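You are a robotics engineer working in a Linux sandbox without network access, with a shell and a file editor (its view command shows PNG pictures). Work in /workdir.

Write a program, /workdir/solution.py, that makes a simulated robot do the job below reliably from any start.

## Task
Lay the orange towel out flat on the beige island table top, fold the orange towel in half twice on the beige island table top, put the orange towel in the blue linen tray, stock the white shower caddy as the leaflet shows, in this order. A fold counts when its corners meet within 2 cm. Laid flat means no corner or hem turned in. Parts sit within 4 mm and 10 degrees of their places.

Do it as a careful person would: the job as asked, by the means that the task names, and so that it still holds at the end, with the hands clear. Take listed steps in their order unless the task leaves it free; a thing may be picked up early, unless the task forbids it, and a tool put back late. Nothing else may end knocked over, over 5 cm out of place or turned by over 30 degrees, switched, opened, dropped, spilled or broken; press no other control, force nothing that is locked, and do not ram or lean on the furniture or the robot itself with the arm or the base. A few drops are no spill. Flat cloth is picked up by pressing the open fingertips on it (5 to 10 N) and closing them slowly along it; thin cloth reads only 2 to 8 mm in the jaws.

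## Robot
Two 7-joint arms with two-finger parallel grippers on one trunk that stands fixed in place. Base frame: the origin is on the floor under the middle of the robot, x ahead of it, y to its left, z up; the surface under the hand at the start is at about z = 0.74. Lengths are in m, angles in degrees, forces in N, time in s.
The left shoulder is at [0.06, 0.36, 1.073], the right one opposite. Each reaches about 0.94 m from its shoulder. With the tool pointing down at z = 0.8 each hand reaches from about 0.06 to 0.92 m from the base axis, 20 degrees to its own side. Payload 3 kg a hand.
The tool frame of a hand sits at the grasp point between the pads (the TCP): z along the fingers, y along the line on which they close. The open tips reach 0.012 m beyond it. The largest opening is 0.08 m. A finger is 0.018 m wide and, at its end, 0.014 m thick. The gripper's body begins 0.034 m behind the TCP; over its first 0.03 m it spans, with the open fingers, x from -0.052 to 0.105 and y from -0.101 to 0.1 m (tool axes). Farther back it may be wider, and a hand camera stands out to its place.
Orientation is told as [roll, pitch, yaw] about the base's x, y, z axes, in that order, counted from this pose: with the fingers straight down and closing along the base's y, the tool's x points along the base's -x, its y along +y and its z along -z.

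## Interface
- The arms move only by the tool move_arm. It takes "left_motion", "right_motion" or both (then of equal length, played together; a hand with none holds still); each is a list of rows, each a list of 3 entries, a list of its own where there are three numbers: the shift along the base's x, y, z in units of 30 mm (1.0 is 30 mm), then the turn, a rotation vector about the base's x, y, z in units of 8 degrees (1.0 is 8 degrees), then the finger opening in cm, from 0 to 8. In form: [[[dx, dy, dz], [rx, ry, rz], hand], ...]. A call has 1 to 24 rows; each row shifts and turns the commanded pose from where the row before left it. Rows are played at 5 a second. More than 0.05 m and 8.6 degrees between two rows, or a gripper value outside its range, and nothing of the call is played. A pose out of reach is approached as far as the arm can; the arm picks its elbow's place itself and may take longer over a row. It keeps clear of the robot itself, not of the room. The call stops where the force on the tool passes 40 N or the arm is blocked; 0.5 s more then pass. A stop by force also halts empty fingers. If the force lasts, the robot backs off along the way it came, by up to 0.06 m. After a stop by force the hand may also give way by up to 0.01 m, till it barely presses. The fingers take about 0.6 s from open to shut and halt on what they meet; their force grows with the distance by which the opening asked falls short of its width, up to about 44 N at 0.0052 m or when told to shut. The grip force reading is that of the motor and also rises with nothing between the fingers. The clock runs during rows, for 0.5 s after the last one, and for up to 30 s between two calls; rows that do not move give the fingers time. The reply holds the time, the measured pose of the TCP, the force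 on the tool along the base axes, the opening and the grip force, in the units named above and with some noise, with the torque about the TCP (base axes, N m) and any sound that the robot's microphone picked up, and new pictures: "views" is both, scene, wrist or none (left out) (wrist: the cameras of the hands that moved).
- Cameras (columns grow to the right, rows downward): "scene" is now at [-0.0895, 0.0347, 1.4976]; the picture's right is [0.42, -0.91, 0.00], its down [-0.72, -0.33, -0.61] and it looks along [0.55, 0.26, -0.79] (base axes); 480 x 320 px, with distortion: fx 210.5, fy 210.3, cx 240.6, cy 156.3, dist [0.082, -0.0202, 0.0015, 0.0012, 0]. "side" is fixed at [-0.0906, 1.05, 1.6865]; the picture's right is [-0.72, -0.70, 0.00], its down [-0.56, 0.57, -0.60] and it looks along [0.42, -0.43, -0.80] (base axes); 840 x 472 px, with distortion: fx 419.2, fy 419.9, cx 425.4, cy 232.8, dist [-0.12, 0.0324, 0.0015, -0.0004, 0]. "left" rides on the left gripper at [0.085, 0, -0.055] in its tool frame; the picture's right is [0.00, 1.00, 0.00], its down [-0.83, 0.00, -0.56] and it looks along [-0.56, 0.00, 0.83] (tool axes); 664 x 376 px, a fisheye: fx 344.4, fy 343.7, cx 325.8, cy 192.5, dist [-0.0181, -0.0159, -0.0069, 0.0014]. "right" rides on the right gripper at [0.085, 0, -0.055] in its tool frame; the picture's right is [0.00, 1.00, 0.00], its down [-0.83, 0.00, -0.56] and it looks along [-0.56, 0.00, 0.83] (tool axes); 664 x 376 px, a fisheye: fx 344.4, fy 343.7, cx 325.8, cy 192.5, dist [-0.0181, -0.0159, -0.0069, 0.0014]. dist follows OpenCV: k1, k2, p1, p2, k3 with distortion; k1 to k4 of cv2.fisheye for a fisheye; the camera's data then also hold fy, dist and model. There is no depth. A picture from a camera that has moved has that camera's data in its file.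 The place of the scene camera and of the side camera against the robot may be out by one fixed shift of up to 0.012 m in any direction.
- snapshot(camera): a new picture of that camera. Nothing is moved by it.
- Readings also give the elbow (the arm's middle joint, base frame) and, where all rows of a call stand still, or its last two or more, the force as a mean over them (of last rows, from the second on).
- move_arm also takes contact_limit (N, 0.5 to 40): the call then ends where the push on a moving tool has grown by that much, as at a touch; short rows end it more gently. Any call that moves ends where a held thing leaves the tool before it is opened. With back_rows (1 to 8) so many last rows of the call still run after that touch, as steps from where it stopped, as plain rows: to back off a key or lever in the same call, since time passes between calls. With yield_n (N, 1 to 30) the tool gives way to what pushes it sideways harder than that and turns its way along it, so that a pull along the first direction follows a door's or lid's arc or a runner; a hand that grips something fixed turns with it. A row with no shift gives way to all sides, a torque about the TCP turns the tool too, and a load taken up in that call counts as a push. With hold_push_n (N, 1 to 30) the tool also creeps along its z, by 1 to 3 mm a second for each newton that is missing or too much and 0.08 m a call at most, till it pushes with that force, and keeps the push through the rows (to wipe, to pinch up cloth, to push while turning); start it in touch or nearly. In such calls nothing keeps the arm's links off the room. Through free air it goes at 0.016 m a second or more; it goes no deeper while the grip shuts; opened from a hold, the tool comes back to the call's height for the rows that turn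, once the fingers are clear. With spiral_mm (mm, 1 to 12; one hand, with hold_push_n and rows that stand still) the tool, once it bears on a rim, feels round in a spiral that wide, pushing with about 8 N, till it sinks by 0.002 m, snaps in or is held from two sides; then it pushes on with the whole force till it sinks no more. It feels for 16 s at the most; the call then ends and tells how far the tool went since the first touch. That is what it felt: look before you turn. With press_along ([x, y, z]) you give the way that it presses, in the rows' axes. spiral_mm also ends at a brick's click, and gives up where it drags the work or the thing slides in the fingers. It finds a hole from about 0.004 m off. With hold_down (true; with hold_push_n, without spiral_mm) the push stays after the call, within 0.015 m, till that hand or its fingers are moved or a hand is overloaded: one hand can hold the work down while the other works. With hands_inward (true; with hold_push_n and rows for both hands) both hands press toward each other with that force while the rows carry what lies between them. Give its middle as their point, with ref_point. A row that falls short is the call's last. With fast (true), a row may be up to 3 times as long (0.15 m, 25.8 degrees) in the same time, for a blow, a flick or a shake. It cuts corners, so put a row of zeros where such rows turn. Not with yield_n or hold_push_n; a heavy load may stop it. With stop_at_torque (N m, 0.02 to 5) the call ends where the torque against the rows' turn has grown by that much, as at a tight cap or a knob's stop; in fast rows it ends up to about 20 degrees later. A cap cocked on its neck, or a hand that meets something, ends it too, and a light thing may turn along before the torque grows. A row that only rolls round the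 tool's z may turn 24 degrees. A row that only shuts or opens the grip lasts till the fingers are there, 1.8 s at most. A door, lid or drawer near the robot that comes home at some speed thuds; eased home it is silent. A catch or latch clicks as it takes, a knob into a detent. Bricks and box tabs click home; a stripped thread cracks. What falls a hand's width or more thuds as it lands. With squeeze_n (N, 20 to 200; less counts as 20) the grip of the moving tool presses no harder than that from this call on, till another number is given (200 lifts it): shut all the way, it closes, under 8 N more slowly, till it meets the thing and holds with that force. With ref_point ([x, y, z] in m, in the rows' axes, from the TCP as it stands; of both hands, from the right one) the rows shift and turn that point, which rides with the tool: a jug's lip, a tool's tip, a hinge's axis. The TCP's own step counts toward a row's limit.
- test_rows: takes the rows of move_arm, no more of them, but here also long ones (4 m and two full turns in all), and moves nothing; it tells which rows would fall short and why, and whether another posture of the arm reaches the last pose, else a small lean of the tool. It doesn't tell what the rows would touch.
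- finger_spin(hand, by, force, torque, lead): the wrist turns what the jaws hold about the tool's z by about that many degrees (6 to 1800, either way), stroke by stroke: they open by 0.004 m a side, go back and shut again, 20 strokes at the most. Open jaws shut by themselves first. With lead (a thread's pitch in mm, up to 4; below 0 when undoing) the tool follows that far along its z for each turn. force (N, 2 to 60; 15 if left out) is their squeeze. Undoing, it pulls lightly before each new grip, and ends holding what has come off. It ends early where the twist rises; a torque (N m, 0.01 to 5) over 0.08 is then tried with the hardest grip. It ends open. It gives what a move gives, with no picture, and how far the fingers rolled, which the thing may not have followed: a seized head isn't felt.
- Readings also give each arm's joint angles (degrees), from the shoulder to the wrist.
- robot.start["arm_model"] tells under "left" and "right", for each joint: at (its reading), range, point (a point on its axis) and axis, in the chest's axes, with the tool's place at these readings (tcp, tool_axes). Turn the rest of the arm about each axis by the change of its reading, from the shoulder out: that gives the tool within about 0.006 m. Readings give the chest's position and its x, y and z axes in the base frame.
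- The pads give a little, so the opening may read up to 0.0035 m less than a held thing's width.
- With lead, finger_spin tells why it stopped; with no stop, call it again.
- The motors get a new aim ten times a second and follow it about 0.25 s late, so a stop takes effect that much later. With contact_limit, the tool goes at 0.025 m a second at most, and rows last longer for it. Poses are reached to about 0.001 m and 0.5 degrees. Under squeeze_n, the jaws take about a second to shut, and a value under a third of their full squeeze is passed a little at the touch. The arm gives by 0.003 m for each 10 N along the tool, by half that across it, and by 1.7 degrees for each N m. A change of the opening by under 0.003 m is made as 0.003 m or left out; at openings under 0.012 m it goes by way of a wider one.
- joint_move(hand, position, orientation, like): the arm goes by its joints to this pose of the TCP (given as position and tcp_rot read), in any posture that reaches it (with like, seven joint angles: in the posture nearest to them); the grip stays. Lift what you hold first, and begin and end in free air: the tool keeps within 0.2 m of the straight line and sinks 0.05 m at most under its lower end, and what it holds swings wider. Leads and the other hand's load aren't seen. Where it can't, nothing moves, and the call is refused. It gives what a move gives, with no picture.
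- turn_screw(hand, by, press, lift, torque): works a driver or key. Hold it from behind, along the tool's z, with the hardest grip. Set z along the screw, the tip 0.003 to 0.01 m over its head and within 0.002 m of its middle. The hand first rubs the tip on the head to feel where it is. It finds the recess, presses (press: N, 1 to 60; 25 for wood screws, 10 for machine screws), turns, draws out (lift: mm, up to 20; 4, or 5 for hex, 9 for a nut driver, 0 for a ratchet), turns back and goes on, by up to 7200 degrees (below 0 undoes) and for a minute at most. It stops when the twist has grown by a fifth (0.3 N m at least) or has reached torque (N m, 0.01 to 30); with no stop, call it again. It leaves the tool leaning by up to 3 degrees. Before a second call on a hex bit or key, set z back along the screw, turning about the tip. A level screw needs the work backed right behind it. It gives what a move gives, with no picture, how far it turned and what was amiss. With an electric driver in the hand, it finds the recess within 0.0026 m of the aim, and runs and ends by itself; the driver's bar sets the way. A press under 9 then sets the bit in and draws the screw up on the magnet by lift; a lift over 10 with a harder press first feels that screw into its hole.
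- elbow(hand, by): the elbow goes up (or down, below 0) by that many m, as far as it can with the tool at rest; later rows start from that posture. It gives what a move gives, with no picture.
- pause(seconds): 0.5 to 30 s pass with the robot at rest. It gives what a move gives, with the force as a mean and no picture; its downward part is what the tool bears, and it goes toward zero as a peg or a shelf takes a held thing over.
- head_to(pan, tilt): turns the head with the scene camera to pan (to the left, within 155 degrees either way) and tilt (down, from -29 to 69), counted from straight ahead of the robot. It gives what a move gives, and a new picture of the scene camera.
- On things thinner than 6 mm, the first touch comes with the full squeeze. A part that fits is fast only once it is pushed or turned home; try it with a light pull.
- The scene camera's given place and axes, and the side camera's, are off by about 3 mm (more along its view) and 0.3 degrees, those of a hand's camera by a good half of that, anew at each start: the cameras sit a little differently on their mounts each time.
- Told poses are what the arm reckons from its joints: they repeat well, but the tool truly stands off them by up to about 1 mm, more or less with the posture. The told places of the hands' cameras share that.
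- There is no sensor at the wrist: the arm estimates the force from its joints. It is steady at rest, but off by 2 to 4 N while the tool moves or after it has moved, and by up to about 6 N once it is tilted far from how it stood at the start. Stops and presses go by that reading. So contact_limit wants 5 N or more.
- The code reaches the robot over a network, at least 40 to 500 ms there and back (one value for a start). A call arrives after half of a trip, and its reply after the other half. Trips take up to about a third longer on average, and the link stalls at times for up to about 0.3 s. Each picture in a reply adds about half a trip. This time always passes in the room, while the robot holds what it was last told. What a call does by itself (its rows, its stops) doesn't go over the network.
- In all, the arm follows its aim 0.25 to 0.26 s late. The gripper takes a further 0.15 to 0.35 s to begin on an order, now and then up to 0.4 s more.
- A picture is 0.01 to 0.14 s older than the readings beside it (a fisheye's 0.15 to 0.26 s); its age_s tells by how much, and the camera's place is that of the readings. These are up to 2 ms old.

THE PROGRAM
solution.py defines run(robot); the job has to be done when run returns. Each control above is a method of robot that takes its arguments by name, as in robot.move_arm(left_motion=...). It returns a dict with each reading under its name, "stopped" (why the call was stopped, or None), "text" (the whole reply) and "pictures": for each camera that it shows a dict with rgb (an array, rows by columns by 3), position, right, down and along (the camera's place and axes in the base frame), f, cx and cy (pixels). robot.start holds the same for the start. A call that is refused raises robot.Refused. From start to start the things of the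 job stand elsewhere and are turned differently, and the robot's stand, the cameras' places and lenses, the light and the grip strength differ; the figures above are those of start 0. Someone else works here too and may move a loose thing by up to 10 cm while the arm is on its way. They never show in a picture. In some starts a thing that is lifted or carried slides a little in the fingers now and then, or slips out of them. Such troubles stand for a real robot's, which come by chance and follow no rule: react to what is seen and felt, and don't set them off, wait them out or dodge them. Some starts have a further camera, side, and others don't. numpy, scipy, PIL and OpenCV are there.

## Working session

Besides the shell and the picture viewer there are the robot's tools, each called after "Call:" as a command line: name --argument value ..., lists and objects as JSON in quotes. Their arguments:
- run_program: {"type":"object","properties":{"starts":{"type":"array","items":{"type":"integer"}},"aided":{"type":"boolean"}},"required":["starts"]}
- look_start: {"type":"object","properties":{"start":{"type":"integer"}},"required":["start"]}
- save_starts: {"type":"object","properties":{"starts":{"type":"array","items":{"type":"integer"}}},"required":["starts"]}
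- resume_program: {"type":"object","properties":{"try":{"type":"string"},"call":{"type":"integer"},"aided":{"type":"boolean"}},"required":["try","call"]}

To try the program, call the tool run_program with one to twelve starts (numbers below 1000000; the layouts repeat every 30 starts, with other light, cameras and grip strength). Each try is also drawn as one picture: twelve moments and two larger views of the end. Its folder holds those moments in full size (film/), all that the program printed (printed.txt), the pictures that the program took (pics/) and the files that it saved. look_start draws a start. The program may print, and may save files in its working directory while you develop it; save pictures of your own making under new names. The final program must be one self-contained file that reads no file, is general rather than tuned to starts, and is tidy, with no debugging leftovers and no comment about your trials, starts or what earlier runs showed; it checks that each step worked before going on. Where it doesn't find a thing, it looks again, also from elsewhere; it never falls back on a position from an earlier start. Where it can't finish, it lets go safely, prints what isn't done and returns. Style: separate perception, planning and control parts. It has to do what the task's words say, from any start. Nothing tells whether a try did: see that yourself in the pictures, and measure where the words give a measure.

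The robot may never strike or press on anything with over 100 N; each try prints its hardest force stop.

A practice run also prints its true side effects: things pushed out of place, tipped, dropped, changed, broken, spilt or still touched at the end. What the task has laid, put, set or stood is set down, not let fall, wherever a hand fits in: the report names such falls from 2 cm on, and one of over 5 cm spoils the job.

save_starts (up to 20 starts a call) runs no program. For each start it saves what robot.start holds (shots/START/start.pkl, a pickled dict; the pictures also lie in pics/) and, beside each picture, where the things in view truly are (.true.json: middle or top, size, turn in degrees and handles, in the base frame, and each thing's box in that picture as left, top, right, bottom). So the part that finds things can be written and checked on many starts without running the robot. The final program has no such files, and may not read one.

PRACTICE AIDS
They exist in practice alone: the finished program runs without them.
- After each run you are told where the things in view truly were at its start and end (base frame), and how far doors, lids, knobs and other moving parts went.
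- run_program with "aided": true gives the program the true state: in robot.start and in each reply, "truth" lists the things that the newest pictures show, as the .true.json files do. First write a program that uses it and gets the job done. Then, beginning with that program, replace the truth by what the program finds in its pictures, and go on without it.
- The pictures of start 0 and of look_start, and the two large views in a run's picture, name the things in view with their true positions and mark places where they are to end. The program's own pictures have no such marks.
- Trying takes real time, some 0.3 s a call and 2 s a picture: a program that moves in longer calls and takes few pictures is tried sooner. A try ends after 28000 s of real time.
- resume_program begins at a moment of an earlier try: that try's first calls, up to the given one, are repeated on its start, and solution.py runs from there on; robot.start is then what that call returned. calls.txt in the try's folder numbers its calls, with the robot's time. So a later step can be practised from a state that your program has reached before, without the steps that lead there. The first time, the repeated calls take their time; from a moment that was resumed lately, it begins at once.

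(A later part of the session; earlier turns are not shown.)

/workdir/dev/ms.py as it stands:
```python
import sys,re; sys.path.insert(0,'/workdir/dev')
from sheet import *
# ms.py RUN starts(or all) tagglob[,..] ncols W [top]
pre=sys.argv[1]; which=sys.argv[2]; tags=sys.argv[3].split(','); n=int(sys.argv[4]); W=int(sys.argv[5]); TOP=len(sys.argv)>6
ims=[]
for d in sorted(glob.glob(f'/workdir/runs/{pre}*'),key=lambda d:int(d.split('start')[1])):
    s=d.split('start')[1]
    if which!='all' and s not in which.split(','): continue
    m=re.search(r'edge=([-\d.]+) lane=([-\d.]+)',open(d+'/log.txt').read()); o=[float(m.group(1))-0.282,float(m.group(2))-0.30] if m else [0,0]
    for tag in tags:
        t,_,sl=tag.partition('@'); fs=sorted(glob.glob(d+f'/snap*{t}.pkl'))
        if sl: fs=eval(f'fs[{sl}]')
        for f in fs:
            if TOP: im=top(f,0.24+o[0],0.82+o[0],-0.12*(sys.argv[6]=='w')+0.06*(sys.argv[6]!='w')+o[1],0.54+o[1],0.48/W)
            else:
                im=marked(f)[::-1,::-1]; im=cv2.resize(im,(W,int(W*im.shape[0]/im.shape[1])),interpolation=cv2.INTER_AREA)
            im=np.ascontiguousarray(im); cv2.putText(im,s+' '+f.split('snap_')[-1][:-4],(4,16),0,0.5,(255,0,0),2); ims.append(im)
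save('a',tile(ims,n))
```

Call:
run_program --starts '[30,36,40,45,48,52,64,69,72,76,81,87]' --aided true

```text
start 30: the program ran to its end; ended at 231 s after 109 calls; force stops 1, the hardest at 40 N; side effects: sc towel is still touched; picture: runs/031_start30/film.png
truly, at the start (base frame, m): orange towel middle [0.525, 0.354, 0.763], its own corners [[0.516, 0.32, 0.742], [0.643, 0.255, 0.752], [0.636, 0.3, 0.773], [0.398, 0.368, 0.743]], 24% lying open; beige island table top top [0.674, 0.485, 0.74], turned -90.0 degrees; blue linen tray top [0.49, 0.015, 0.744], turned -90.0 degrees; green shampoo bottle middle [0.498, 0.566, 0.797], turned -45.0 degrees; blue shower gel bottle middle [0.416, 0.884, 0.757], turned -179.0 degrees; orange lotion bottle middle [0.384, 0.648, 0.797], turned -7.0 degrees; purple deodorant bottle middle [0.331, 0.735, 0.787], turned 111.0 degrees; pink soap bar middle [0.354, 0.837, 0.769], turned -70.0 degrees; yellow nail brush middle [0.326, 0.61, 0.773], turned -104.0 degrees; blue linen tray middle [0.49, 0.015, 0.757], turned -90.0 degrees; shower stock board middle [0.475, 0.685, 0.745], turned -90.0 degrees; white shower caddy middle [0.561, 0.7, 0.767], turned -90.0 degrees
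truly, at the end (base frame, m): orange towel middle [0.433, 0.17, 1.174], its own corners [[0.45, 0.142, 1.277], [0.384, 0.192, 1.237], [0.429, 0.215, 0.933], [0.378, 0.141, 0.966]], 9% lying open; beige island table top top [0.674, 0.485, 0.74], turned -90.0 degrees; blue linen tray top [0.49, 0.015, 0.744], turned -90.0 degrees; green shampoo bottle middle [0.498, 0.566, 0.797], turned -45.0 degrees; blue shower gel bottle middle [0.416, 0.884, 0.757], turned -179.0 degrees; orange lotion bottle middle [0.384, 0.648, 0.797], turned -7.0 degrees; purple deodorant bottle middle [0.331, 0.735, 0.787], turned 111.0 degrees; pink soap bar middle [0.354, 0.837, 0.769], turned -70.0 degrees; yellow nail brush middle [0.326, 0.61, 0.773], turned -104.0 degrees; blue linen tray middle [0.49, 0.015, 0.757], turned -90.0 degrees

start 36: the program ran to its end; ended at 238 s after 104 calls; force stops 0; side effects: sc towel is still touched; picture: runs/031_start36/film.png
truly, at the start (base frame, m): orange towel middle [0.525, 0.355, 0.763], its own corners [[0.516, 0.32, 0.742], [0.643, 0.256, 0.752], [0.635, 0.3, 0.773], [0.398, 0.368, 0.743]], 24% lying open; beige island table top top [0.674, 0.485, 0.74], turned -90.0 degrees; blue linen tray top [0.49, 0.015, 0.744], turned -90.0 degrees; green shampoo bottle middle [0.443, 0.562, 0.797], turned -111.0 degrees; blue shower gel bottle middle [0.462, 0.744, 0.797], turned 25.0 degrees; orange lotion bottle middle [0.477, 0.682, 0.797], turned -159.0 degrees; purple deodorant bottle middle [0.385, 0.606, 0.787], turned 9.0 degrees; pink soap bar middle [0.336, 0.734, 0.773], turned 150.0 degrees; yellow nail brush middle [0.449, 0.622, 0.773], turned 12.0 degrees; blue linen tray middle [0.49, 0.015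, 0.757], turned -90.0 degrees
truly, at the end (base frame, m): orange towel middle [0.426, 0.182, 1.146], its own corners [[0.417, 0.174, 0.921], [0.353, 0.211, 1.055], [0.412, 0.258, 1.26], [0.441, 0.211, 1.036]], 11% lying open; beige island table top top [0.674, 0.485, 0.74], turned -90.0 degrees; blue linen tray top [0.49, 0.015, 0.744], turned -90.0 degrees; green shampoo bottle middle [0.443, 0.562, 0.797], turned -111.0 degrees; blue shower gel bottle middle [0.462, 0.744, 0.797], turned 25.0 degrees; orange lotion bottle middle [0.477, 0.682, 0.797], turned -159.0 degrees; purple deodorant bottle middle [0.385, 0.606, 0.787], turned 9.0 degrees; pink soap bar middle [0.336, 0.734, 0.773], turned 150.0 degrees; yellow nail brush middle [0.449, 0.622, 0.773], turned 12.0 degrees; blue linen tray middle [0.49, 0.015, 0.757], turned -90.0 degrees

start 40: the program ran to its end; ended at 275 s after 122 calls; force stops 0; side effects: sc towel is still touched; picture: runs/031_start40/film.png
truly, at the start (base frame, m): orange towel middle [0.625, 0.304, 0.763], its own corners [[0.616, 0.27, 0.742], [0.743, 0.205, 0.752], [0.736, 0.25, 0.773], [0.498, 0.318, 0.743]], 24% lying open; beige island table top top [0.774, 0.435, 0.74], turned -90.0 degrees; blue linen tray top [0.59, -0.035, 0.744], turned -90.0 degrees; green shampoo bottle middle [0.628, 0.509, 0.797], turned 13.0 degrees; blue shower gel bottle middle [0.527, 0.764, 0.797], turned 76.0 degrees; orange lotion bottle middle [0.475, 0.615, 0.797], turned 151.0 degrees; purple deodorant bottle middle [0.535, 0.553, 0.787], turned 34.0 degrees; pink soap bar middle [0.451, 0.717, 0.773], turned -15.0 degrees; yellow nail brush middle [0.427, 0.548, 0.773], turned -139.0 degrees; blue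 linen tray middle [0.59, -0.035, 0.757], turned -90.0 degrees; shower stock board middle [0.575, 0.635, 0.745], turned -90.0 degrees; white shower caddy middle [0.661, 0.65, 0.767], turned -90.0 degrees
truly, at the end (base frame, m): orange towel middle [0.699, 0.227, 0.755], its own corners [[0.882, 0.439, 0.754], [0.594, 0.396, 0.749], [0.701, -0.044, 0.807], [0.528, 0.142, 0.744]], 52% lying open; beige island table top top [0.774, 0.435, 0.74], turned -90.0 degrees; blue linen tray top [0.59, -0.035, 0.744], turned -90.0 degrees; green shampoo bottle middle [0.628, 0.509, 0.797], turned 13.0 degrees; blue shower gel bottle middle [0.527, 0.764, 0.797], turned 76.0 degrees; orange lotion bottle middle [0.475, 0.615, 0.797], turned 151.0 degrees; purple deodorant bottle middle [0.535, 0.553, 0.787], turned 34.0 degrees; pink soap bar middle [0.451, 0.717, 0.773], turned -15.0 degrees; yellow nail brush middle [0.427, 0.548, 0.773], turned -139.0 degrees; blue linen tray middle [0.59, -0.035, 0.757], turned -90.0 degrees

start 45: the program ran to its end; ended at 224 s after 105 calls; force stops 0; side effects: sc towel is still touched; picture: runs/031_start45/film.png
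truly, at the start (base frame, m): orange towel middle [0.525, 0.354, 0.763], its own corners [[0.516, 0.32, 0.742], [0.643, 0.255, 0.752], [0.636, 0.3, 0.773], [0.398, 0.368, 0.743]], 24% lying open; beige island table top top [0.674, 0.485, 0.74], turned -90.0 degrees; blue linen tray top [0.49, 0.015, 0.744], turned -90.0 degrees; green shampoo bottle middle [0.431, 0.609, 0.797], turned -112.0 degrees; blue shower gel bottle middle [0.441, 0.811, 0.797], turned 52.0 degrees; orange lotion bottle middle [0.445, 0.72, 0.797], turned -118.0 degrees; purple deodorant bottle middle [0.537, 0.564, 0.787], turned 123.0 degrees; pink soap bar middle [0.334, 0.787, 0.773], turned 175.0 degrees; yellow nail brush middle [0.365, 0.673, 0.773], turned -90.0 degrees; blue linen tray middle [0.49, 0.015, 0.757], turned -90.0 degrees; shower stock board middle [0.475, 0.685, 0.745], turned -90.0 degrees; white shower caddy middle [0.561, 0.7, 0.767], turned -90.0 degrees
truly, at the end (base frame, m): orange towel middle [0.611, 0.254, 0.78], its own corners [[0.54, 0.026, 0.927], [0.458, 0.198, 0.743], [0.685, 0.505, 0.746], [0.583, 0.36, 0.743]], 33% lying open; beige island table top top [0.674, 0.485, 0.74], turned -90.0 degrees; blue linen tray top [0.49, 0.015, 0.744], turned -90.0 degrees; green shampoo bottle middle [0.431, 0.609, 0.797], turned -112.0 degrees; blue shower gel bottle middle [0.441, 0.811, 0.797], turned 52.0 degrees; orange lotion bottle middle [0.445, 0.72, 0.797], turned -118.0 degrees; purple deodorant bottle middle [0.537, 0.564, 0.787], turned 123.0 degrees; pink soap bar middle [0.334, 0.787, 0.773], turned 175.0 degrees; yellow nail brush middle [0.365, 0.673, 0.773], turned -90.0 degrees; blue linen tray middle [0.49, 0.015, 0.757], turned -90.0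 degrees; caddy leaflet middle [0.886, 0.38, 0.873], turned -72.0 degrees

start 48: the program ran to its end; ended at 224 s after 106 calls; force stops 0; side effects: none; picture: runs/031_start48/film.png
truly, at the start (base frame, m): orange towel middle [0.575, 0.305, 0.763], its own corners [[0.566, 0.27, 0.742], [0.693, 0.206, 0.752], [0.685, 0.25, 0.773], [0.448, 0.318, 0.743]], 24% lying open; beige island table top top [0.724, 0.435, 0.74], turned -90.0 degrees; blue linen tray top [0.54, -0.035, 0.744], turned -90.0 degrees; green shampoo bottle middle [0.493, 0.507, 0.797], turned -105.0 degrees; blue shower gel bottle middle [0.421, 0.631, 0.797], turned -79.0 degrees; orange lotion bottle middle [0.484, 0.601, 0.797], turned 26.0 degrees; purple deodorant bottle middle [0.38, 0.556, 0.787], turned 13.0 degrees; pink soap bar middle [0.377, 0.696, 0.773], turned -47.0 degrees; yellow nail brush middle [0.398, 0.805, 0.75], turned 46.0 degrees; blue linen tray middle [0.54, -0.035, 0.757], turned -90.0 degrees; shower stock board middle [0.525, 0.635, 0.745], turned -90.0 degrees; white shower caddy middle [0.611, 0.65, 0.767], turned -90.0 degrees
truly, at the end (base frame, m): orange towel middle [0.579, 0.255, 0.743], its own corners [[0.817, 0.107, 0.746], [0.815, 0.399, 0.75], [0.342, 0.403, 0.744], [0.34, 0.109, 0.743]], 100% lying open; beige island table top top [0.724, 0.435, 0.74], turned -90.0 degrees; blue linen tray top [0.54, -0.035, 0.744], turned -90.0 degrees; green shampoo bottle middle [0.493, 0.507, 0.797], turned -105.0 degrees; blue shower gel bottle middle [0.421, 0.631, 0.797], turned -79.0 degrees; orange lotion bottle middle [0.484, 0.601, 0.797], turned 26.0 degrees; purple deodorant bottle middle [0.38, 0.556, 0.787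], turned 13.0 degrees; pink soap bar middle [0.377, 0.696, 0.773], turned -47.0 degrees; yellow nail brush middle [0.398, 0.805, 0.75], turned 46.0 degrees; blue linen tray middle [0.54, -0.035, 0.757], turned -90.0 degrees

start 52: the program ran to its end; ended at 107 s after 55 calls; force stops 0; side effects: sc towel is still touched; picture: runs/031_start52/film.png
truly, at the start (base frame, m): orange towel middle [0.675, 0.005, 0.763], its own corners [[0.666, -0.03, 0.742], [0.793, -0.094, 0.752], [0.786, -0.05, 0.773], [0.548, 0.018, 0.743]], 24% lying open; beige island table top top [0.824, 0.135, 0.74], turned -90.0 degrees; blue linen tray top [0.64, -0.335, 0.744], turned -90.0 degrees; green shampoo bottle middle [0.639, 0.207, 0.797], turned -10.0 degrees; blue shower gel bottle middle [0.543, 0.457, 0.797], turned -114.0 degrees; orange lotion bottle middle [0.568, 0.338, 0.797], turned -61.0 degrees; purple deodorant bottle middle [0.621, 0.361, 0.787], turned 174.0 degrees; pink soap bar middle [0.462, 0.471, 0.77], turned 148.0 degrees; yellow nail brush middle [0.504, 0.281, 0.773], turned -173.0 degrees; shower stock board middle [0.625, 0.335, 0.745], turned -90.0 degrees; white shower caddy middle [0.711, 0.35, 0.767], turned -90.0 degrees; blue linen tray middle [0.64, -0.335, 0.757], turned -90.0 degrees
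truly, at the end (base frame, m): orange towel middle [0.584, -0.178, 1.148], its own corners [[0.543, -0.246, 1.159], [0.647, -0.188, 1.309], [0.527, -0.207, 0.993], [0.595, -0.181, 0.897]], 10% lying open; beige island table top top [0.824, 0.135, 0.74], turned -90.0 degrees; blue linen tray top [0.64, -0.335, 0.744], turned -90.0 degrees; green shampoo bottle middle [0.639, 0.207, 0.797], turned -10.0 degrees; blue shower gel bottle middle [0.543, 0.457, 0.797], turned -114.0 degrees; orange lotion bottle middle [0.568, 0.338, 0.797], turned -61.0 degrees; purple deodorant bottle middle [0.621, 0.361, 0.787], turned 174.0 degrees; pink soap bar middle [0.462, 0.471, 0.77], turned 148.0 degrees; yellow nail brush middle [0.504, 0.281, 0.773], turned -173.0 degrees; blue linen tray middle [0.64, -0.335, 0.757], turned -90.0 degrees

start 64: the program ran to its end; ended at 507 s after 211 calls; force stops 0; side effects: sc towel is still touched; picture: runs/031_start64/film.png
truly, at the start (base frame, m): orange towel middle [0.525, 0.405, 0.763], its own corners [[0.516, 0.37, 0.742], [0.643, 0.306, 0.752], [0.635, 0.35, 0.773], [0.398, 0.418, 0.743]], 24% lying open; beige island table top top [0.674, 0.535, 0.74], turned -90.0 degrees; blue linen tray top [0.49, 0.065, 0.744], turned -90.0 degrees; green shampoo bottle middle [0.462, 0.766, 0.797], turned 119.0 degrees; blue shower gel bottle middle [0.435, 0.852, 0.797], turned -100.0 degrees; orange lotion bottle middle [0.336, 0.657, 0.797], turned -77.0 degrees; purple deodorant bottle middle [0.5, 0.616, 0.787], turned 29.0 degrees; pink soap bar middle [0.44, 0.675, 0.773], turned -173.0 degrees; yellow nail brush middle [0.35, 0.744, 0.773], turned -84.0 degrees; blue linen tray middle [0.49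, 0.065, 0.757], turned -90.0 degrees; shower stock board middle [0.475, 0.735, 0.745], turned -90.0 degrees
truly, at the end (base frame, m): orange towel middle [0.621, 0.339, 0.758], its own corners [[0.604, 0.055, 0.808], [0.488, 0.289, 0.743], [0.738, 0.502, 0.77], [0.585, 0.483, 0.744]], 34% lying open; beige island table top top [0.674, 0.535, 0.74], turned -90.0 degrees; blue linen tray top [0.49, 0.065, 0.744], turned -90.0 degrees; green shampoo bottle middle [0.462, 0.766, 0.797], turned 119.0 degrees; blue shower gel bottle middle [0.435, 0.852, 0.797], turned -100.0 degrees; orange lotion bottle middle [0.336, 0.657, 0.797], turned -77.0 degrees; purple deodorant bottle middle [0.5, 0.616, 0.787], turned 29.0 degrees; pink soap bar middle [0.44, 0.675, 0.773], turned -173.0 degrees; yellow nail brush middle [0.35, 0.744, 0.773], turned -84.0 degrees; blue linen tray middle [0.49, 0.065, 0.757], turned -90.0 degrees

start 69: the program ran to its end; ended at 329 s after 164 calls; force stops 0; side effects: sc towel is still touched; picture: runs/031_start69/film.png
truly, at the start (base frame, m): orange towel middle [0.525, 0.354, 0.763], its own corners [[0.516, 0.32, 0.742], [0.643, 0.255, 0.752], [0.636, 0.3, 0.773], [0.398, 0.368, 0.743]], 24% lying open; beige island table top top [0.674, 0.485, 0.74], turned -90.0 degrees; blue linen tray top [0.49, 0.015, 0.744], turned -90.0 degrees; green shampoo bottle middle [0.402, 0.56, 0.797], turned -127.0 degrees; blue shower gel bottle middle [0.458, 0.748, 0.797], turned -146.0 degrees; orange lotion bottle middle [0.524, 0.557, 0.797], turned 98.0 degrees; purple deodorant bottle middle [0.43, 0.685, 0.787], turned 18.0 degrees; pink soap bar middle [0.367, 0.8, 0.773], turned -93.0 degrees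; yellow nail brush middle [0.379, 0.633, 0.773], turned -162.0 degrees; blue linen tray middle [0.49, 0.015, 0.757], turned -90.0 degrees; shower stock board middle [0.475, 0.685, 0.745], turned -90.0 degrees; white shower caddy middle [0.561, 0.7, 0.767], turned -90.0 degrees
truly, at the end (base frame, m): orange towel middle [0.436, 0.158, 1.164], its own corners [[0.389, 0.154, 1.281], [0.483, 0.115, 1.084], [0.447, 0.2, 0.939], [0.409, 0.197, 1.044]], 9% lying open; beige island table top top [0.674, 0.485, 0.74], turned -90.0 degrees; blue linen tray top [0.49, 0.015, 0.744], turned -90.0 degrees; green shampoo bottle middle [0.402, 0.56, 0.797], turned -127.0 degrees; blue shower gel bottle middle [0.458, 0.748, 0.797], turned -146.0 degrees; orange lotion bottle middle [0.524, 0.557, 0.797], turned 98.0 degrees; purple deodorant bottle middle [0.43, 0.685, 0.787], turned 18.0 degrees; pink soap bar middle [0.367, 0.8, 0.773], turned -93.0 degrees; yellow nail brush middle [0.379, 0.633, 0.773], turned -162.0 degrees; blue linen tray middle [0.49, 0.015, 0.757], turned -90.0 degrees

start 72: the program ran to its end; ended at 217 s after 107 calls; force stops 0; side effects: sc towel is still touched; picture: runs/031_start72/film.png
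truly, at the start (base frame, m): orange towel middle [0.525, 0.355, 0.763], its own corners [[0.516, 0.32, 0.742], [0.643, 0.256, 0.752], [0.635, 0.3, 0.773], [0.398, 0.368, 0.743]], 24% lying open; beige island table top top [0.674, 0.485, 0.74], turned -90.0 degrees; blue linen tray top [0.49, 0.015, 0.744], turned -90.0 degrees; green shampoo bottle middle [0.463, 0.575, 0.797], turned 26.0 degrees; blue shower gel bottle middle [0.407, 0.805, 0.797], turned 135.0 degrees; orange lotion bottle middle [0.409, 0.719, 0.797], turned 89.0 degrees; purple deodorant bottle middle [0.47, 0.665, 0.787], turned -29.0 degrees; pink soap bar middle [0.288, 0.803, 0.751], turned 86.0 degrees; yellow nail brush middle [0.352, 0.594, 0.773], turned -143.0 degrees; shower stock board middle [0.475, 0.685, 0.745], turned -90.0 degrees; blue linen tray middle [0.49, 0.015, 0.757], turned -90.0 degrees; white shower caddy middle [0.561, 0.7, 0.767], turned -90.0 degrees
truly, at the end (base frame, m): orange towel middle [0.42, 0.172, 1.139], its own corners [[0.442, 0.204, 0.904], [0.389, 0.202, 0.919], [0.427, 0.226, 1.329], [0.441, 0.177, 1.229]], 8% lying open; beige island table top top [0.674, 0.485, 0.74], turned -90.0 degrees; blue linen tray top [0.49, 0.015, 0.744], turned -90.0 degrees; green shampoo bottle middle [0.463, 0.575, 0.797], turned 26.0 degrees; blue shower gel bottle middle [0.407, 0.805, 0.797], turned 135.0 degrees; orange lotion bottle middle [0.409, 0.719, 0.797], turned 89.0 degrees; purple deodorant bottle middle [0.47, 0.665, 0.787], turned -29.0 degrees; pink soap bar middle [0.288, 0.803, 0.751], turned 86.0 degrees; yellow nail brush middle [0.352, 0.594, 0.773], turned -143.0 degrees; blue linen tray middle [0.49, 0.015, 0.757], turned -90.0 degrees

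start 76: the program ran to its end; ended at 324 s after 138 calls; force stops 0; side effects: sc towel is still touched; picture: runs/031_start76/film.png
truly, at the start (base frame, m): orange towel middle [0.525, 0.355, 0.763], its own corners [[0.516, 0.32, 0.742], [0.643, 0.256, 0.752], [0.635, 0.3, 0.773], [0.398, 0.368, 0.743]], 24% lying open; beige island table top top [0.674, 0.485, 0.74], turned -90.0 degrees; blue linen tray top [0.49, 0.015, 0.744], turned -90.0 degrees; green shampoo bottle middle [0.432, 0.558, 0.797], turned 152.0 degrees; blue shower gel bottle middle [0.465, 0.805, 0.797], turned -69.0 degrees; orange lotion bottle middle [0.46, 0.71, 0.797], turned -121.0 degrees; purple deodorant bottle middle [0.507, 0.565, 0.787], turned -83.0 degrees; pink soap bar middle [0.346, 0.766, 0.773], turned 95.0 degrees; yellow nail brush middle [0.381, 0.655, 0.773], turned 15.0 degrees; blue linen tray middle [0.49, 0.015, 0.757], turned -90.0 degrees; shower stock board middle [0.475, 0.685, 0.745], turned -90.0 degrees; white shower caddy middle [0.561, 0.7, 0.767], turned -90.0 degrees
truly, at the end (base frame, m): orange towel middle [0.639, 0.283, 0.755], its own corners [[0.594, 0.449, 0.744], [0.639, 0.522, 0.748], [0.451, 0.228, 0.745], [0.603, 0.007, 0.802]], 52% lying open; beige island table top top [0.674, 0.485, 0.74], turned -90.0 degrees; blue linen tray top [0.49, 0.015, 0.744], turned -90.0 degrees; green shampoo bottle middle [0.432, 0.558, 0.797], turned 152.0 degrees; blue shower gel bottle middle [0.465, 0.805, 0.797], turned -69.0 degrees; orange lotion bottle middle [0.46, 0.71, 0.797], turned -121.0 degrees; purple deodorant bottle middle [0.507, 0.565, 0.787], turned -83.0 degrees; pink soap bar middle [0.346, 0.766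, 0.773], turned 95.0 degrees; yellow nail brush middle [0.381, 0.655, 0.773], turned 15.0 degrees; blue linen tray middle [0.49, 0.015, 0.757], turned -90.0 degrees

start 81: the program ran to its end; ended at 240 s after 113 calls; force stops 0; side effects: sc towel is still touched; picture: runs/031_start81/film.png
truly, at the start (base frame, m): orange towel middle [0.575, 0.254, 0.763], its own corners [[0.566, 0.22, 0.742], [0.693, 0.155, 0.752], [0.686, 0.2, 0.773], [0.448, 0.268, 0.743]], 24% lying open; beige island table top top [0.724, 0.385, 0.74], turned -90.0 degrees; blue linen tray top [0.54, -0.085, 0.744], turned -90.0 degrees; green shampoo bottle middle [0.503, 0.531, 0.797], turned -172.0 degrees; blue shower gel bottle middle [0.477, 0.648, 0.797], turned 158.0 degrees; orange lotion bottle middle [0.495, 0.588, 0.797], turned -90.0 degrees; purple deodorant bottle middle [0.431, 0.592, 0.787], turned -25.0 degrees; pink soap bar middle [0.425, 0.511, 0.773], turned 10.0 degrees; yellow nail brush middle [0.485, 0.734, 0.769], turned 55.0 degrees; blue linen tray middle [0.54, -0.085, 0.757], turned -90.0 degrees; shower stock board middle [0.525, 0.585, 0.745], turned -90.0 degrees
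truly, at the end (base frame, m): orange towel middle [0.695, 0.173, 0.763], its own corners [[0.536, 0.141, 0.743], [0.653, -0.101, 0.799], [0.702, 0.328, 0.743], [0.717, 0.358, 0.756]], 38% lying open; beige island table top top [0.724, 0.385, 0.74], turned -90.0 degrees; blue linen tray top [0.54, -0.085, 0.744], turned -90.0 degrees; green shampoo bottle middle [0.503, 0.531, 0.797], turned -172.0 degrees; blue shower gel bottle middle [0.477, 0.648, 0.797], turned 158.0 degrees; orange lotion bottle middle [0.495, 0.588, 0.797], turned -90.0 degrees; purple deodorant bottle middle [0.431, 0.592, 0.787], turned -25.0 degrees; pink soap bar middle [0.425, 0.511, 0.773], turned 10.0 degrees; yellow nail brush middle [0.485, 0.734, 0.769], turned 55.0 degrees; blue linen tray middle [0.54, -0.085, 0.757], turned -90.0 degrees; caddy leaflet middle [0.955, 0.29, 0.873], turned -97.0 degrees

start 87: the program ran to its end; ended at 140 s after 69 calls; force stops 0; side effects: sc towel is still touched; picture: runs/031_start87/film.png
truly, at the start (base frame, m): orange towel middle [0.675, 0.005, 0.763], its own corners [[0.666, -0.03, 0.742], [0.793, -0.094, 0.752], [0.786, -0.05, 0.773], [0.548, 0.018, 0.743]], 24% lying open; beige island table top top [0.824, 0.135, 0.74], turned -90.0 degrees; blue linen tray top [0.64, -0.335, 0.744], turned -90.0 degrees; green shampoo bottle middle [0.62, 0.229, 0.797], turned -59.0 degrees; blue shower gel bottle middle [0.565, 0.411, 0.797], turned -61.0 degrees; orange lotion bottle middle [0.596, 0.311, 0.797], turned 179.0 degrees; purple deodorant bottle middle [0.504, 0.21, 0.787], turned 96.0 degrees; pink soap bar middle [0.622, 0.488, 0.769], turned 65.0 degrees; yellow nail brush middle [0.437,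 0.312, 0.75], turned 53.0 degrees; shower stock board middle [0.625, 0.335, 0.745], turned -90.0 degrees; white shower caddy middle [0.711, 0.35, 0.767], turned -90.0 degrees
truly, at the end (base frame, m): orange towel middle [0.593, -0.191, 1.235], its own corners [[0.606, -0.159, 1.251], [0.578, -0.146, 1.35], [0.549, -0.143, 1.197], [0.58, -0.174, 1.288]], 9% lying open; beige island table top top [0.824, 0.135, 0.74], turned -90.0 degrees; blue linen tray top [0.64, -0.335, 0.744], turned -90.0 degrees; green shampoo bottle middle [0.62, 0.229, 0.797], turned -59.0 degrees; blue shower gel bottle middle [0.565, 0.411, 0.797], turned -61.0 degrees; orange lotion bottle middle [0.596, 0.311, 0.797], turned 179.0 degrees; purple deodorant bottle middle [0.504, 0.21, 0.787], turned 96.0 degrees; pink soap bar middle [0.622, 0.488, 0.769], turned 65.0 degrees; yellow nail brush middle [0.437, 0.312, 0.75], turned 53.0 degrees; blue linen tray middle [0.64, -0.335, 0.757], turned -90.0 degrees
```

```bash
cd /workdir; for d in runs/031*; do echo "== $d"; grep -hE '^(!|< (take_d|stretch|hang)|RECT R|END|> (take_corners|lay_toward|pull))|Error' $d/log.txt | grep -v Runtime | cut -c1-170| sed 's/real=.*//' ; done
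```

```text
== runs/031_start30
RECT Rect(mid=[0.533 0.337] yaw=2.3 size=[207.567 165.649] ext=[265.078 195.398] gaps=[49.49   3.402 19.739  4.605] bulge=50.6 whole=True)
< take_diagonal 0.5326
< stretch 0.5802
> lay_toward_robot 
< stretch 0.2275
< hang 0.2215
RECT Rect(mid=[0.444 0.276] yaw=-7.6 size=[279.076 296.32 ] ext=[291.808 301.347] gaps=[35.377 11.801  4.854 22.38 ] bulge=29.0 whole=True)
< take_diagonal 0.5326
< stretch 0.5687
> lay_toward_robot 
< stretch 0.2529
< hang 0.2469
! lay_toward_robot: the right hand lost what it held
RECT Rect(mid=[0.508 0.261] yaw=5.2 size=[204.46  146.386] ext=[288.318 184.393] gaps=[61.654 37.617  5.942  2.766] bulge=51.5 whole=True)
! take_diagonal: the towel does not hang by a corner
RECT Rect(mid=[0.473 0.28 ] yaw=-0.4 size=[240.805 157.371] ext=[300.704 182.156] gaps=[29.328 36.823  4.66  21.501] bulge=33.2 whole=True)
! take_diagonal: the towel does not hang by a corner
END 230.8 
== runs/031_start36
RECT Rect(mid=[0.532 0.341] yaw=1.7 size=[205.588 164.6  ] ext=[264.691 192.301] gaps=[48.602  3.874 19.659 13.564] bulge=52.1 whole=True)
< take_diagonal 0.5238
< stretch 0.5617
> lay_toward_robot 
< stretch 0.2339
< hang 0.2279
RECT Rect(mid=[0.447 0.291] yaw=-7.3 size=[310.463 292.14 ] ext=[321.694 296.671] gaps=[55.689 50.565  0.985  5.837] bulge=42.3 whole=True)
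! take_diagonal: the towel does not hang by a corner
RECT Rect(mid=[0.504 0.242] yaw=6.4 size=[256.204 132.999] ext=[328.618 182.685] gaps=[48.16   2.254 32.15   7.494] bulge=48.5 whole=True)
< take_diagonal 0.5058
< stretch 0.5093
! pinch: the left hand fell short of its goal
! take_short_hem: the left hand fell short of its goal
RECT Rect(mid=[0.515 0.323] yaw=-21.1 size=[244.083 143.992] ext=[292.596 193.924] gaps=[ 5.119 11.056 25.395 34.032] bulge=34.7 whole=True)
! take_diagonal: the towel does not hang by a corner
END 237.8 
== runs/031_start40
RECT Rect(mid=[0.632 0.289] yaw=1.7 size=[206.471 164.061] ext=[263.381 192.518] gaps=[49.279  3.715 19.514 13.389] bulge=50.0 whole=True)
< take_diagonal 0.5172
< stretch 0.5475
> lay_toward_robot 
< stretch 0.2542
< hang 0.2482
RECT Rect(mid=[0.539 0.227] yaw=-6.0 size=[279.876 286.538] ext=[307.098 325.279] gaps=[43.641 40.39   0.866  0.551] bulge=34.4 whole=True)
! take_diagonal: the left hand lost what it held
RECT Rect(mid=[0.548 0.204] yaw=-17.8 size=[194.933 252.86 ] ext=[220.506 288.985] gaps=[ 4.239 31.879 90.337 28.807] bulge=67.3 whole=True)
< take_diagonal 0.5326
< stretch 0.5406
! pinch: the left hand fell short of its goal
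! take_short_hem: the left hand fell short of its goal
RECT Rect(mid=[0.637 0.254] yaw=-21.4 size=[232.852 175.593] ext=[275.438 219.902] gaps=[ 3.606 58.888 14.513 16.578] bulge=73.0 whole=True)
< take_diagonal 0.5326
< stretch 0.4733
! pinch: the left hand fell short of its goal
! take_short_hem: the left hand fell short of its goal
END 274.9 
== runs/031_start45
RECT Rect(mid=[0.534 0.342] yaw=2.0 size=[208.683 165.717] ext=[266.39  194.766] gaps=[49.621  4.237 19.501 13.286] bulge=50.4 whole=True)
< take_diagonal 0.5326
< stretch 0.5594
> lay_toward_robot 
< stretch 0.2321
< hang 0.2261
RECT Rect(mid=[0.457 0.304] yaw=3.1 size=[343.96  291.852] ext=[359.043 300.727] gaps=[ 8.565 56.229 58.829  9.229] bulge=42.8 whole=True)
! take_diagonal: the towel does not hang by a corner
RECT Rect(mid=[0.474 0.247] yaw=2.6 size=[279.657 174.1  ] ext=[318.638 199.079] gaps=[19.527 21.496 23.769 44.14 ] bulge=67.6 whole=True)
! take_diagonal: the towel does not hang by a corner
RECT Rect(mid=[0.492 0.27 ] yaw=-10.8 size=[229.755 153.941] ext=[272.538 188.101] gaps=[18.365 13.352 32.726 21.76 ] bulge=26.2 whole=True)
< take_diagonal 0.5043
< stretch 0.5329
! take_short_hem: the left hand lost what it held
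END 223.4 
== runs/031_start48
RECT Rect(mid=[0.581 0.289] yaw=1.9 size=[207.215 164.539] ext=[264.18  194.166] gaps=[49.887  3.648 18.918  4.944] bulge=50.0 whole=True)
< take_diagonal 0.5157
< stretch 0.5652
> lay_toward_robot 
< stretch 0.2348
< hang 0.2288
RECT Rect(mid=[0.5   0.229] yaw=1.6 size=[310.261 283.86 ] ext=[334.143 316.937] gaps=[32.743 57.054  4.56  15.319] bulge=48.5 whole=True)
< take_diagonal 0.5326
< stretch 0.5713
> lay_toward_robot 
< stretch 0.2450
< hang 0.2390
RECT Rect(mid=[0.503 0.262] yaw=1.6 size=[319.856 293.931] ext=[328.64  310.915] gaps=[4.864 7.575 1.999 1.668] bulge=15.5 whole=True)
> take_corners {left: C([0.66  0.411] -133 4), right: C([0.659 0.119] 134 2)} 
< stretch 0.2408
< hang 0.2348
RECT Rect(mid=[0.516 0.253] yaw=-0.8 size=[376.639 289.902] ext=[387.554 294.597] gaps=[2.447 3.138 3.056 0.312] bulge=5.8 whole=True)
> pull_in Rect(mid=[0.516 0.253] yaw=-0.8 size=[376.639 289.902] ext=[387.554 294.597] gaps=[2.447 3.138 3.056 0.312] bulge=5.8 whole=True) 
RECT Rect(mid=[0.573 0.255] yaw=-0.7 size=[471.672 291.391] ext=[474.876 294.381] gaps=[1.771 2.751 3.81  2.429] bulge=3.7 whole=True)
END 223.8 
== runs/031_start52
RECT Rect(mid=[ 0.687 -0.015] yaw=3.3 size=[202.998 166.372] ext=[262.769 195.617] gaps=[47.874  2.835 18.268 13.247] bulge=52.0 whole=True)
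! take_diagonal: the trailing corner does not show
RECT Rect(mid=[ 0.677 -0.075] yaw=17.8 size=[219.282 130.287] ext=[261.21  175.917] gaps=[35.033  7.014 21.866  9.   ] bulge=28.5 whole=True)
! take_diagonal: the towel does not hang by a corner
RECT Rect(mid=[ 0.642 -0.073] yaw=16.5 size=[261.004 161.155] ext=[283.375 178.155] gaps=[20.822  0.732 34.28  20.344] bulge=32.6 whole=True)
! take_diagonal: the towel does not hang by a corner
END 106.8 
== runs/031_start64
RECT Rect(mid=[0.533 0.392] yaw=1.8 size=[206.263 165.566] ext=[266.65  193.235] gaps=[48.237  3.624 19.768 13.093] bulge=52.8 whole=True)
< take_diagonal 0.5151
< stretch 0.5597
> lay_toward_robot 
< stretch 0.2452
< hang 0.2392
RECT Rect(mid=[0.461 0.341] yaw=4.8 size=[316.52  280.954] ext=[324.717 316.303] gaps=[23.276 61.829  3.968  0.641] bulge=49.4 whole=True)
< take_diagonal 0.5326
< stretch 0.5354
! pinch: the left hand fell short of its goal
! take_short_hem: the left hand fell short of its goal
RECT Rect(mid=[0.533 0.392] yaw=-5.8 size=[288.781 148.838] ext=[318.006 200.416] gaps=[ 9.193 11.746 19.656 31.914] bulge=37.4 whole=True)
! take_diagonal: the towel does not hang by a corner
RECT Rect(mid=[0.486 0.308] yaw=-27.9 size=[234.449 141.067] ext=[279.621 197.233] gaps=[ 7.987  6.587 23.695 26.981] bulge=41.9 whole=True)
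> take_corners {left: C([0.497 0.429] -111 7), right: C([0.593 0.208] 143 27)} 
< stretch 0.2486
< hang 0.2426
RECT Rect(mid=[0.447 0.346] yaw=2.6 size=[319.954 187.472] ext=[407.078 264.106] gaps=[ 6.2   12.852 34.194 47.889] bulge=53.1 whole=True)
< take_diagonal 0.5326
< stretch 0.5653
> lay_toward_robot 
< stretch 0.2316
< hang 0.2256
RECT Rect(mid=[0.448 0.357] yaw=-2.3 size=[356.032 291.826] ext=[370.471 299.413] gaps=[ 5.94  46.477  4.224  8.624] bulge=32.9 whole=True)
< take_diagonal 0.5239
< stretch 0.5296
> lay_toward_robot 
< stretch 0.2476
< hang 0.2416
RECT Rect(mid=[0.441 0.329] yaw=-10.0 size=[321.619 290.36 ] ext=[342.698 311.239] gaps=[ 6.066 72.841  4.232  1.623] bulge=52.6 whole=True)
< take_diagonal 0.5326
< stretch 0.5784
! pinch: the left hand fell short of its goal
! take_short_hem: the left hand fell short of its goal
END 507.1 
== runs/031_start69
RECT Rect(mid=[0.535 0.341] yaw=2.2 size=[206.625 166.198] ext=[266.583 196.23 ] gaps=[48.433  3.41  19.425  5.609] bulge=53.0 whole=True)
< take_diagonal 0.5326
< stretch 0.5283
> lay_toward_robot 
< stretch 0.2384
< hang 0.2324
RECT Rect(mid=[0.426 0.307] yaw=4.2 size=[242.599 243.192] ext=[270.567 303.238] gaps=[ 3.522 28.486 34.532 11.091] bulge=35.0 whole=True)
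< take_diagonal 0.5326
< stretch 0.5156
> lay_toward_robot 
< stretch 0.2383
< hang 0.2323
RECT Rect(mid=[0.422 0.315] yaw=-1.0 size=[258.671 295.366] ext=[265.175 311.217] gaps=[14.364 10.525  6.641 22.   ] bulge=18.0 whole=True)
> take_corners {left: C([0.544 0.469] -130 2), right: C([0.54  0.171] 135 6)} 
< stretch 0.2435
< hang 0.2375
RECT Rect(mid=[0.475 0.298] yaw=0.6 size=[403.816 290.121] ext=[424.453 301.777] gaps=[7.041 2.613 1.716 3.836] bulge=11.1 whole=True)
> pull_in Rect(mid=[0.475 0.298] yaw=0.6 size=[403.816 290.121] ext=[424.453 301.777] gaps=[7.041 2.613 1.716 3.836] bulge=11.1 whole=True) 
RECT Rect(mid=[0.558 0.299] yaw=0.7 size=[435.463 293.046] ext=[440.95  297.129] gaps=[6.88  2.059 0.199 5.603] bulge=7.1 whole=True)
< take_diagonal 0.5326
< stretch 0.5133
! pinch: the left hand fell short of its goal
! take_short_hem: the left hand fell short of its goal
RECT Rect(mid=[0.519 0.379] yaw=-13.9 size=[212.828 188.693] ext=[266.643 232.444] gaps=[ 3.744 14.39  12.084 88.277] bulge=76.9 whole=True)
! take_diagonal: the towel does not hang by a corner
RECT Rect(mid=[0.497 0.296] yaw=-22.6 size=[208.708 186.755] ext=[287.519 210.848] gaps=[18.29  22.011  1.809 83.347] bulge=60.9 whole=True)
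! take_diagonal: the towel does not hang by a corner
END 328.6 
== runs/031_start72
RECT Rect(mid=[0.534 0.342] yaw=2.0 size=[208.424 166.182] ext=[266.858 196.06 ] gaps=[49.323  3.684 19.583  8.67 ] bulge=51.4 whole=True)
< take_diagonal 0.5326
< stretch 0.5397
> lay_toward_robot 
< stretch 0.2320
< hang 0.2260
RECT Rect(mid=[0.44  0.283] yaw=0.8 size=[308.627 291.166] ext=[321.287 310.897] gaps=[24.649 50.279  7.279  5.433] bulge=37.8 whole=True)
< take_diagonal 0.5326
< stretch 0.5468
! pinch: the left hand fell short of its goal
! take_short_hem: the left hand fell short of its goal
RECT Rect(mid=[0.531 0.329] yaw=-13.6 size=[289.262 135.909] ext=[325.249 164.834] gaps=[ 1.546 10.343 22.283 45.254] bulge=33.4 whole=True)
! take_diagonal: the towel does not hang by a corner
RECT Rect(mid=[0.464 0.272] yaw=4.5 size=[220.974 142.169] ext=[257.095 176.346] gaps=[58.55  35.66   6.149  7.086] bulge=43.4 whole=True)
! take_diagonal: the towel does not hang by a corner
END 216.8 
== runs/031_start76
RECT Rect(mid=[0.532 0.339] yaw=1.8 size=[209.647 165.507] ext=[266.631 194.579] gaps=[50.371  4.009 19.569 12.78 ] bulge=49.5 whole=True)
< take_diagonal 0.5326
< stretch 0.5401
> lay_toward_robot 
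< stretch 0.2251
< hang 0.2191
RECT Rect(mid=[0.437 0.275] yaw=-5.5 size=[291.506 277.084] ext=[315.155 305.512] gaps=[15.437 36.026 18.527 10.452] bulge=27.0 whole=True)
< take_diagonal 0.5326
< stretch 0.5079
! pinch: the left hand fell short of its goal
! take_short_hem: the left hand fell short of its goal
RECT Rect(mid=[0.543 0.333] yaw=-10.1 size=[300.242 170.28 ] ext=[335.077 191.103] gaps=[ 3.368 19.908 18.666 57.426] bulge=41.9 whole=True)
< take_diagonal 0.5197
< stretch 0.5132
! pinch: the left hand fell short of its goal
! take_short_hem: the left hand fell short of its goal
RECT Rect(mid=[0.517 0.311] yaw=32.7 size=[264.448 172.228] ext=[316.261 195.035] gaps=[25.596 14.992 22.324 27.002] bulge=43.4 whole=True)
< take_diagonal 0.5326
< stretch 0.5528
! pinch: the left hand fell short of its goal
! take_short_hem: the left hand fell short of its goal
END 323.5 
== runs/031_start81
RECT Rect(mid=[0.585 0.239] yaw=2.3 size=[203.658 164.041] ext=[262.711 195.002] gaps=[47.558  3.189 18.868  2.244] bulge=52.3 whole=True)
< take_diagonal 0.5326
< stretch 0.5732
> lay_toward_robot 
< stretch 0.2303
< hang 0.2243
RECT Rect(mid=[0.513 0.212] yaw=0.1 size=[324.275 290.655] ext=[335.595 308.91 ] gaps=[ 6.555  4.229  0.909 19.031] bulge=15.7 whole=True)
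> take_corners {left: C([0.672 0.36 ] -135 12), right: C([0.671 0.069] 134 13)} 
! take_corners: the left hand lost what it held
RECT Rect(mid=[0.547 0.226] yaw=-13.4 size=[238.583 156.459] ext=[286.051 187.491] gaps=[13.936 20.18  23.347 40.558] bulge=37.1 whole=True)
< take_diagonal 0.4820
< stretch 0.5187
! pinch: the left hand fell short of its goal
! take_short_hem: the left hand fell short of its goal
RECT Rect(mid=[0.562 0.245] yaw=1.2 size=[277.392 127.216] ext=[317.718 153.98 ] gaps=[14.43  31.043 10.501 12.488] bulge=27.9 whole=True)
< take_diagonal 0.5200
< stretch 0.5222
! pinch: the left hand fell short of its goal
! take_short_hem: the left hand fell short of its goal
END 240.3 
== runs/031_start87
RECT Rect(mid=[ 0.688 -0.009] yaw=2.8 size=[203.282 165.712] ext=[262.394 194.675] gaps=[47.797  2.739 18.188 12.824] bulge=51.8 whole=True)
< take_diagonal 0.5229
< stretch 0.5758
! pinch: the left hand fell short of its goal
! take_short_hem: the left hand fell short of its goal
RECT Rect(mid=[ 0.649 -0.036] yaw=2.3 size=[240.439 141.87 ] ext=[292.879 161.458] gaps=[22.482 13.378 15.523 46.565] bulge=53.6 whole=True)
! take_diagonal: the towel does not hang by a corner
RECT Rect(mid=[ 0.608 -0.072] yaw=21.6 size=[192.343 143.669] ext=[212.59  158.875] gaps=[12.901 41.906 16.657 32.103] bulge=32.6 whole=True)
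! take_diagonal: the towel does not hang by a corner
END 140.2 
```

```bash
cd /workdir; python dev/ms.py 031 30,36,40,45,48,64,69,72,76,81 '_look@1:2' 5 300 t
```

```text
(no output)
```

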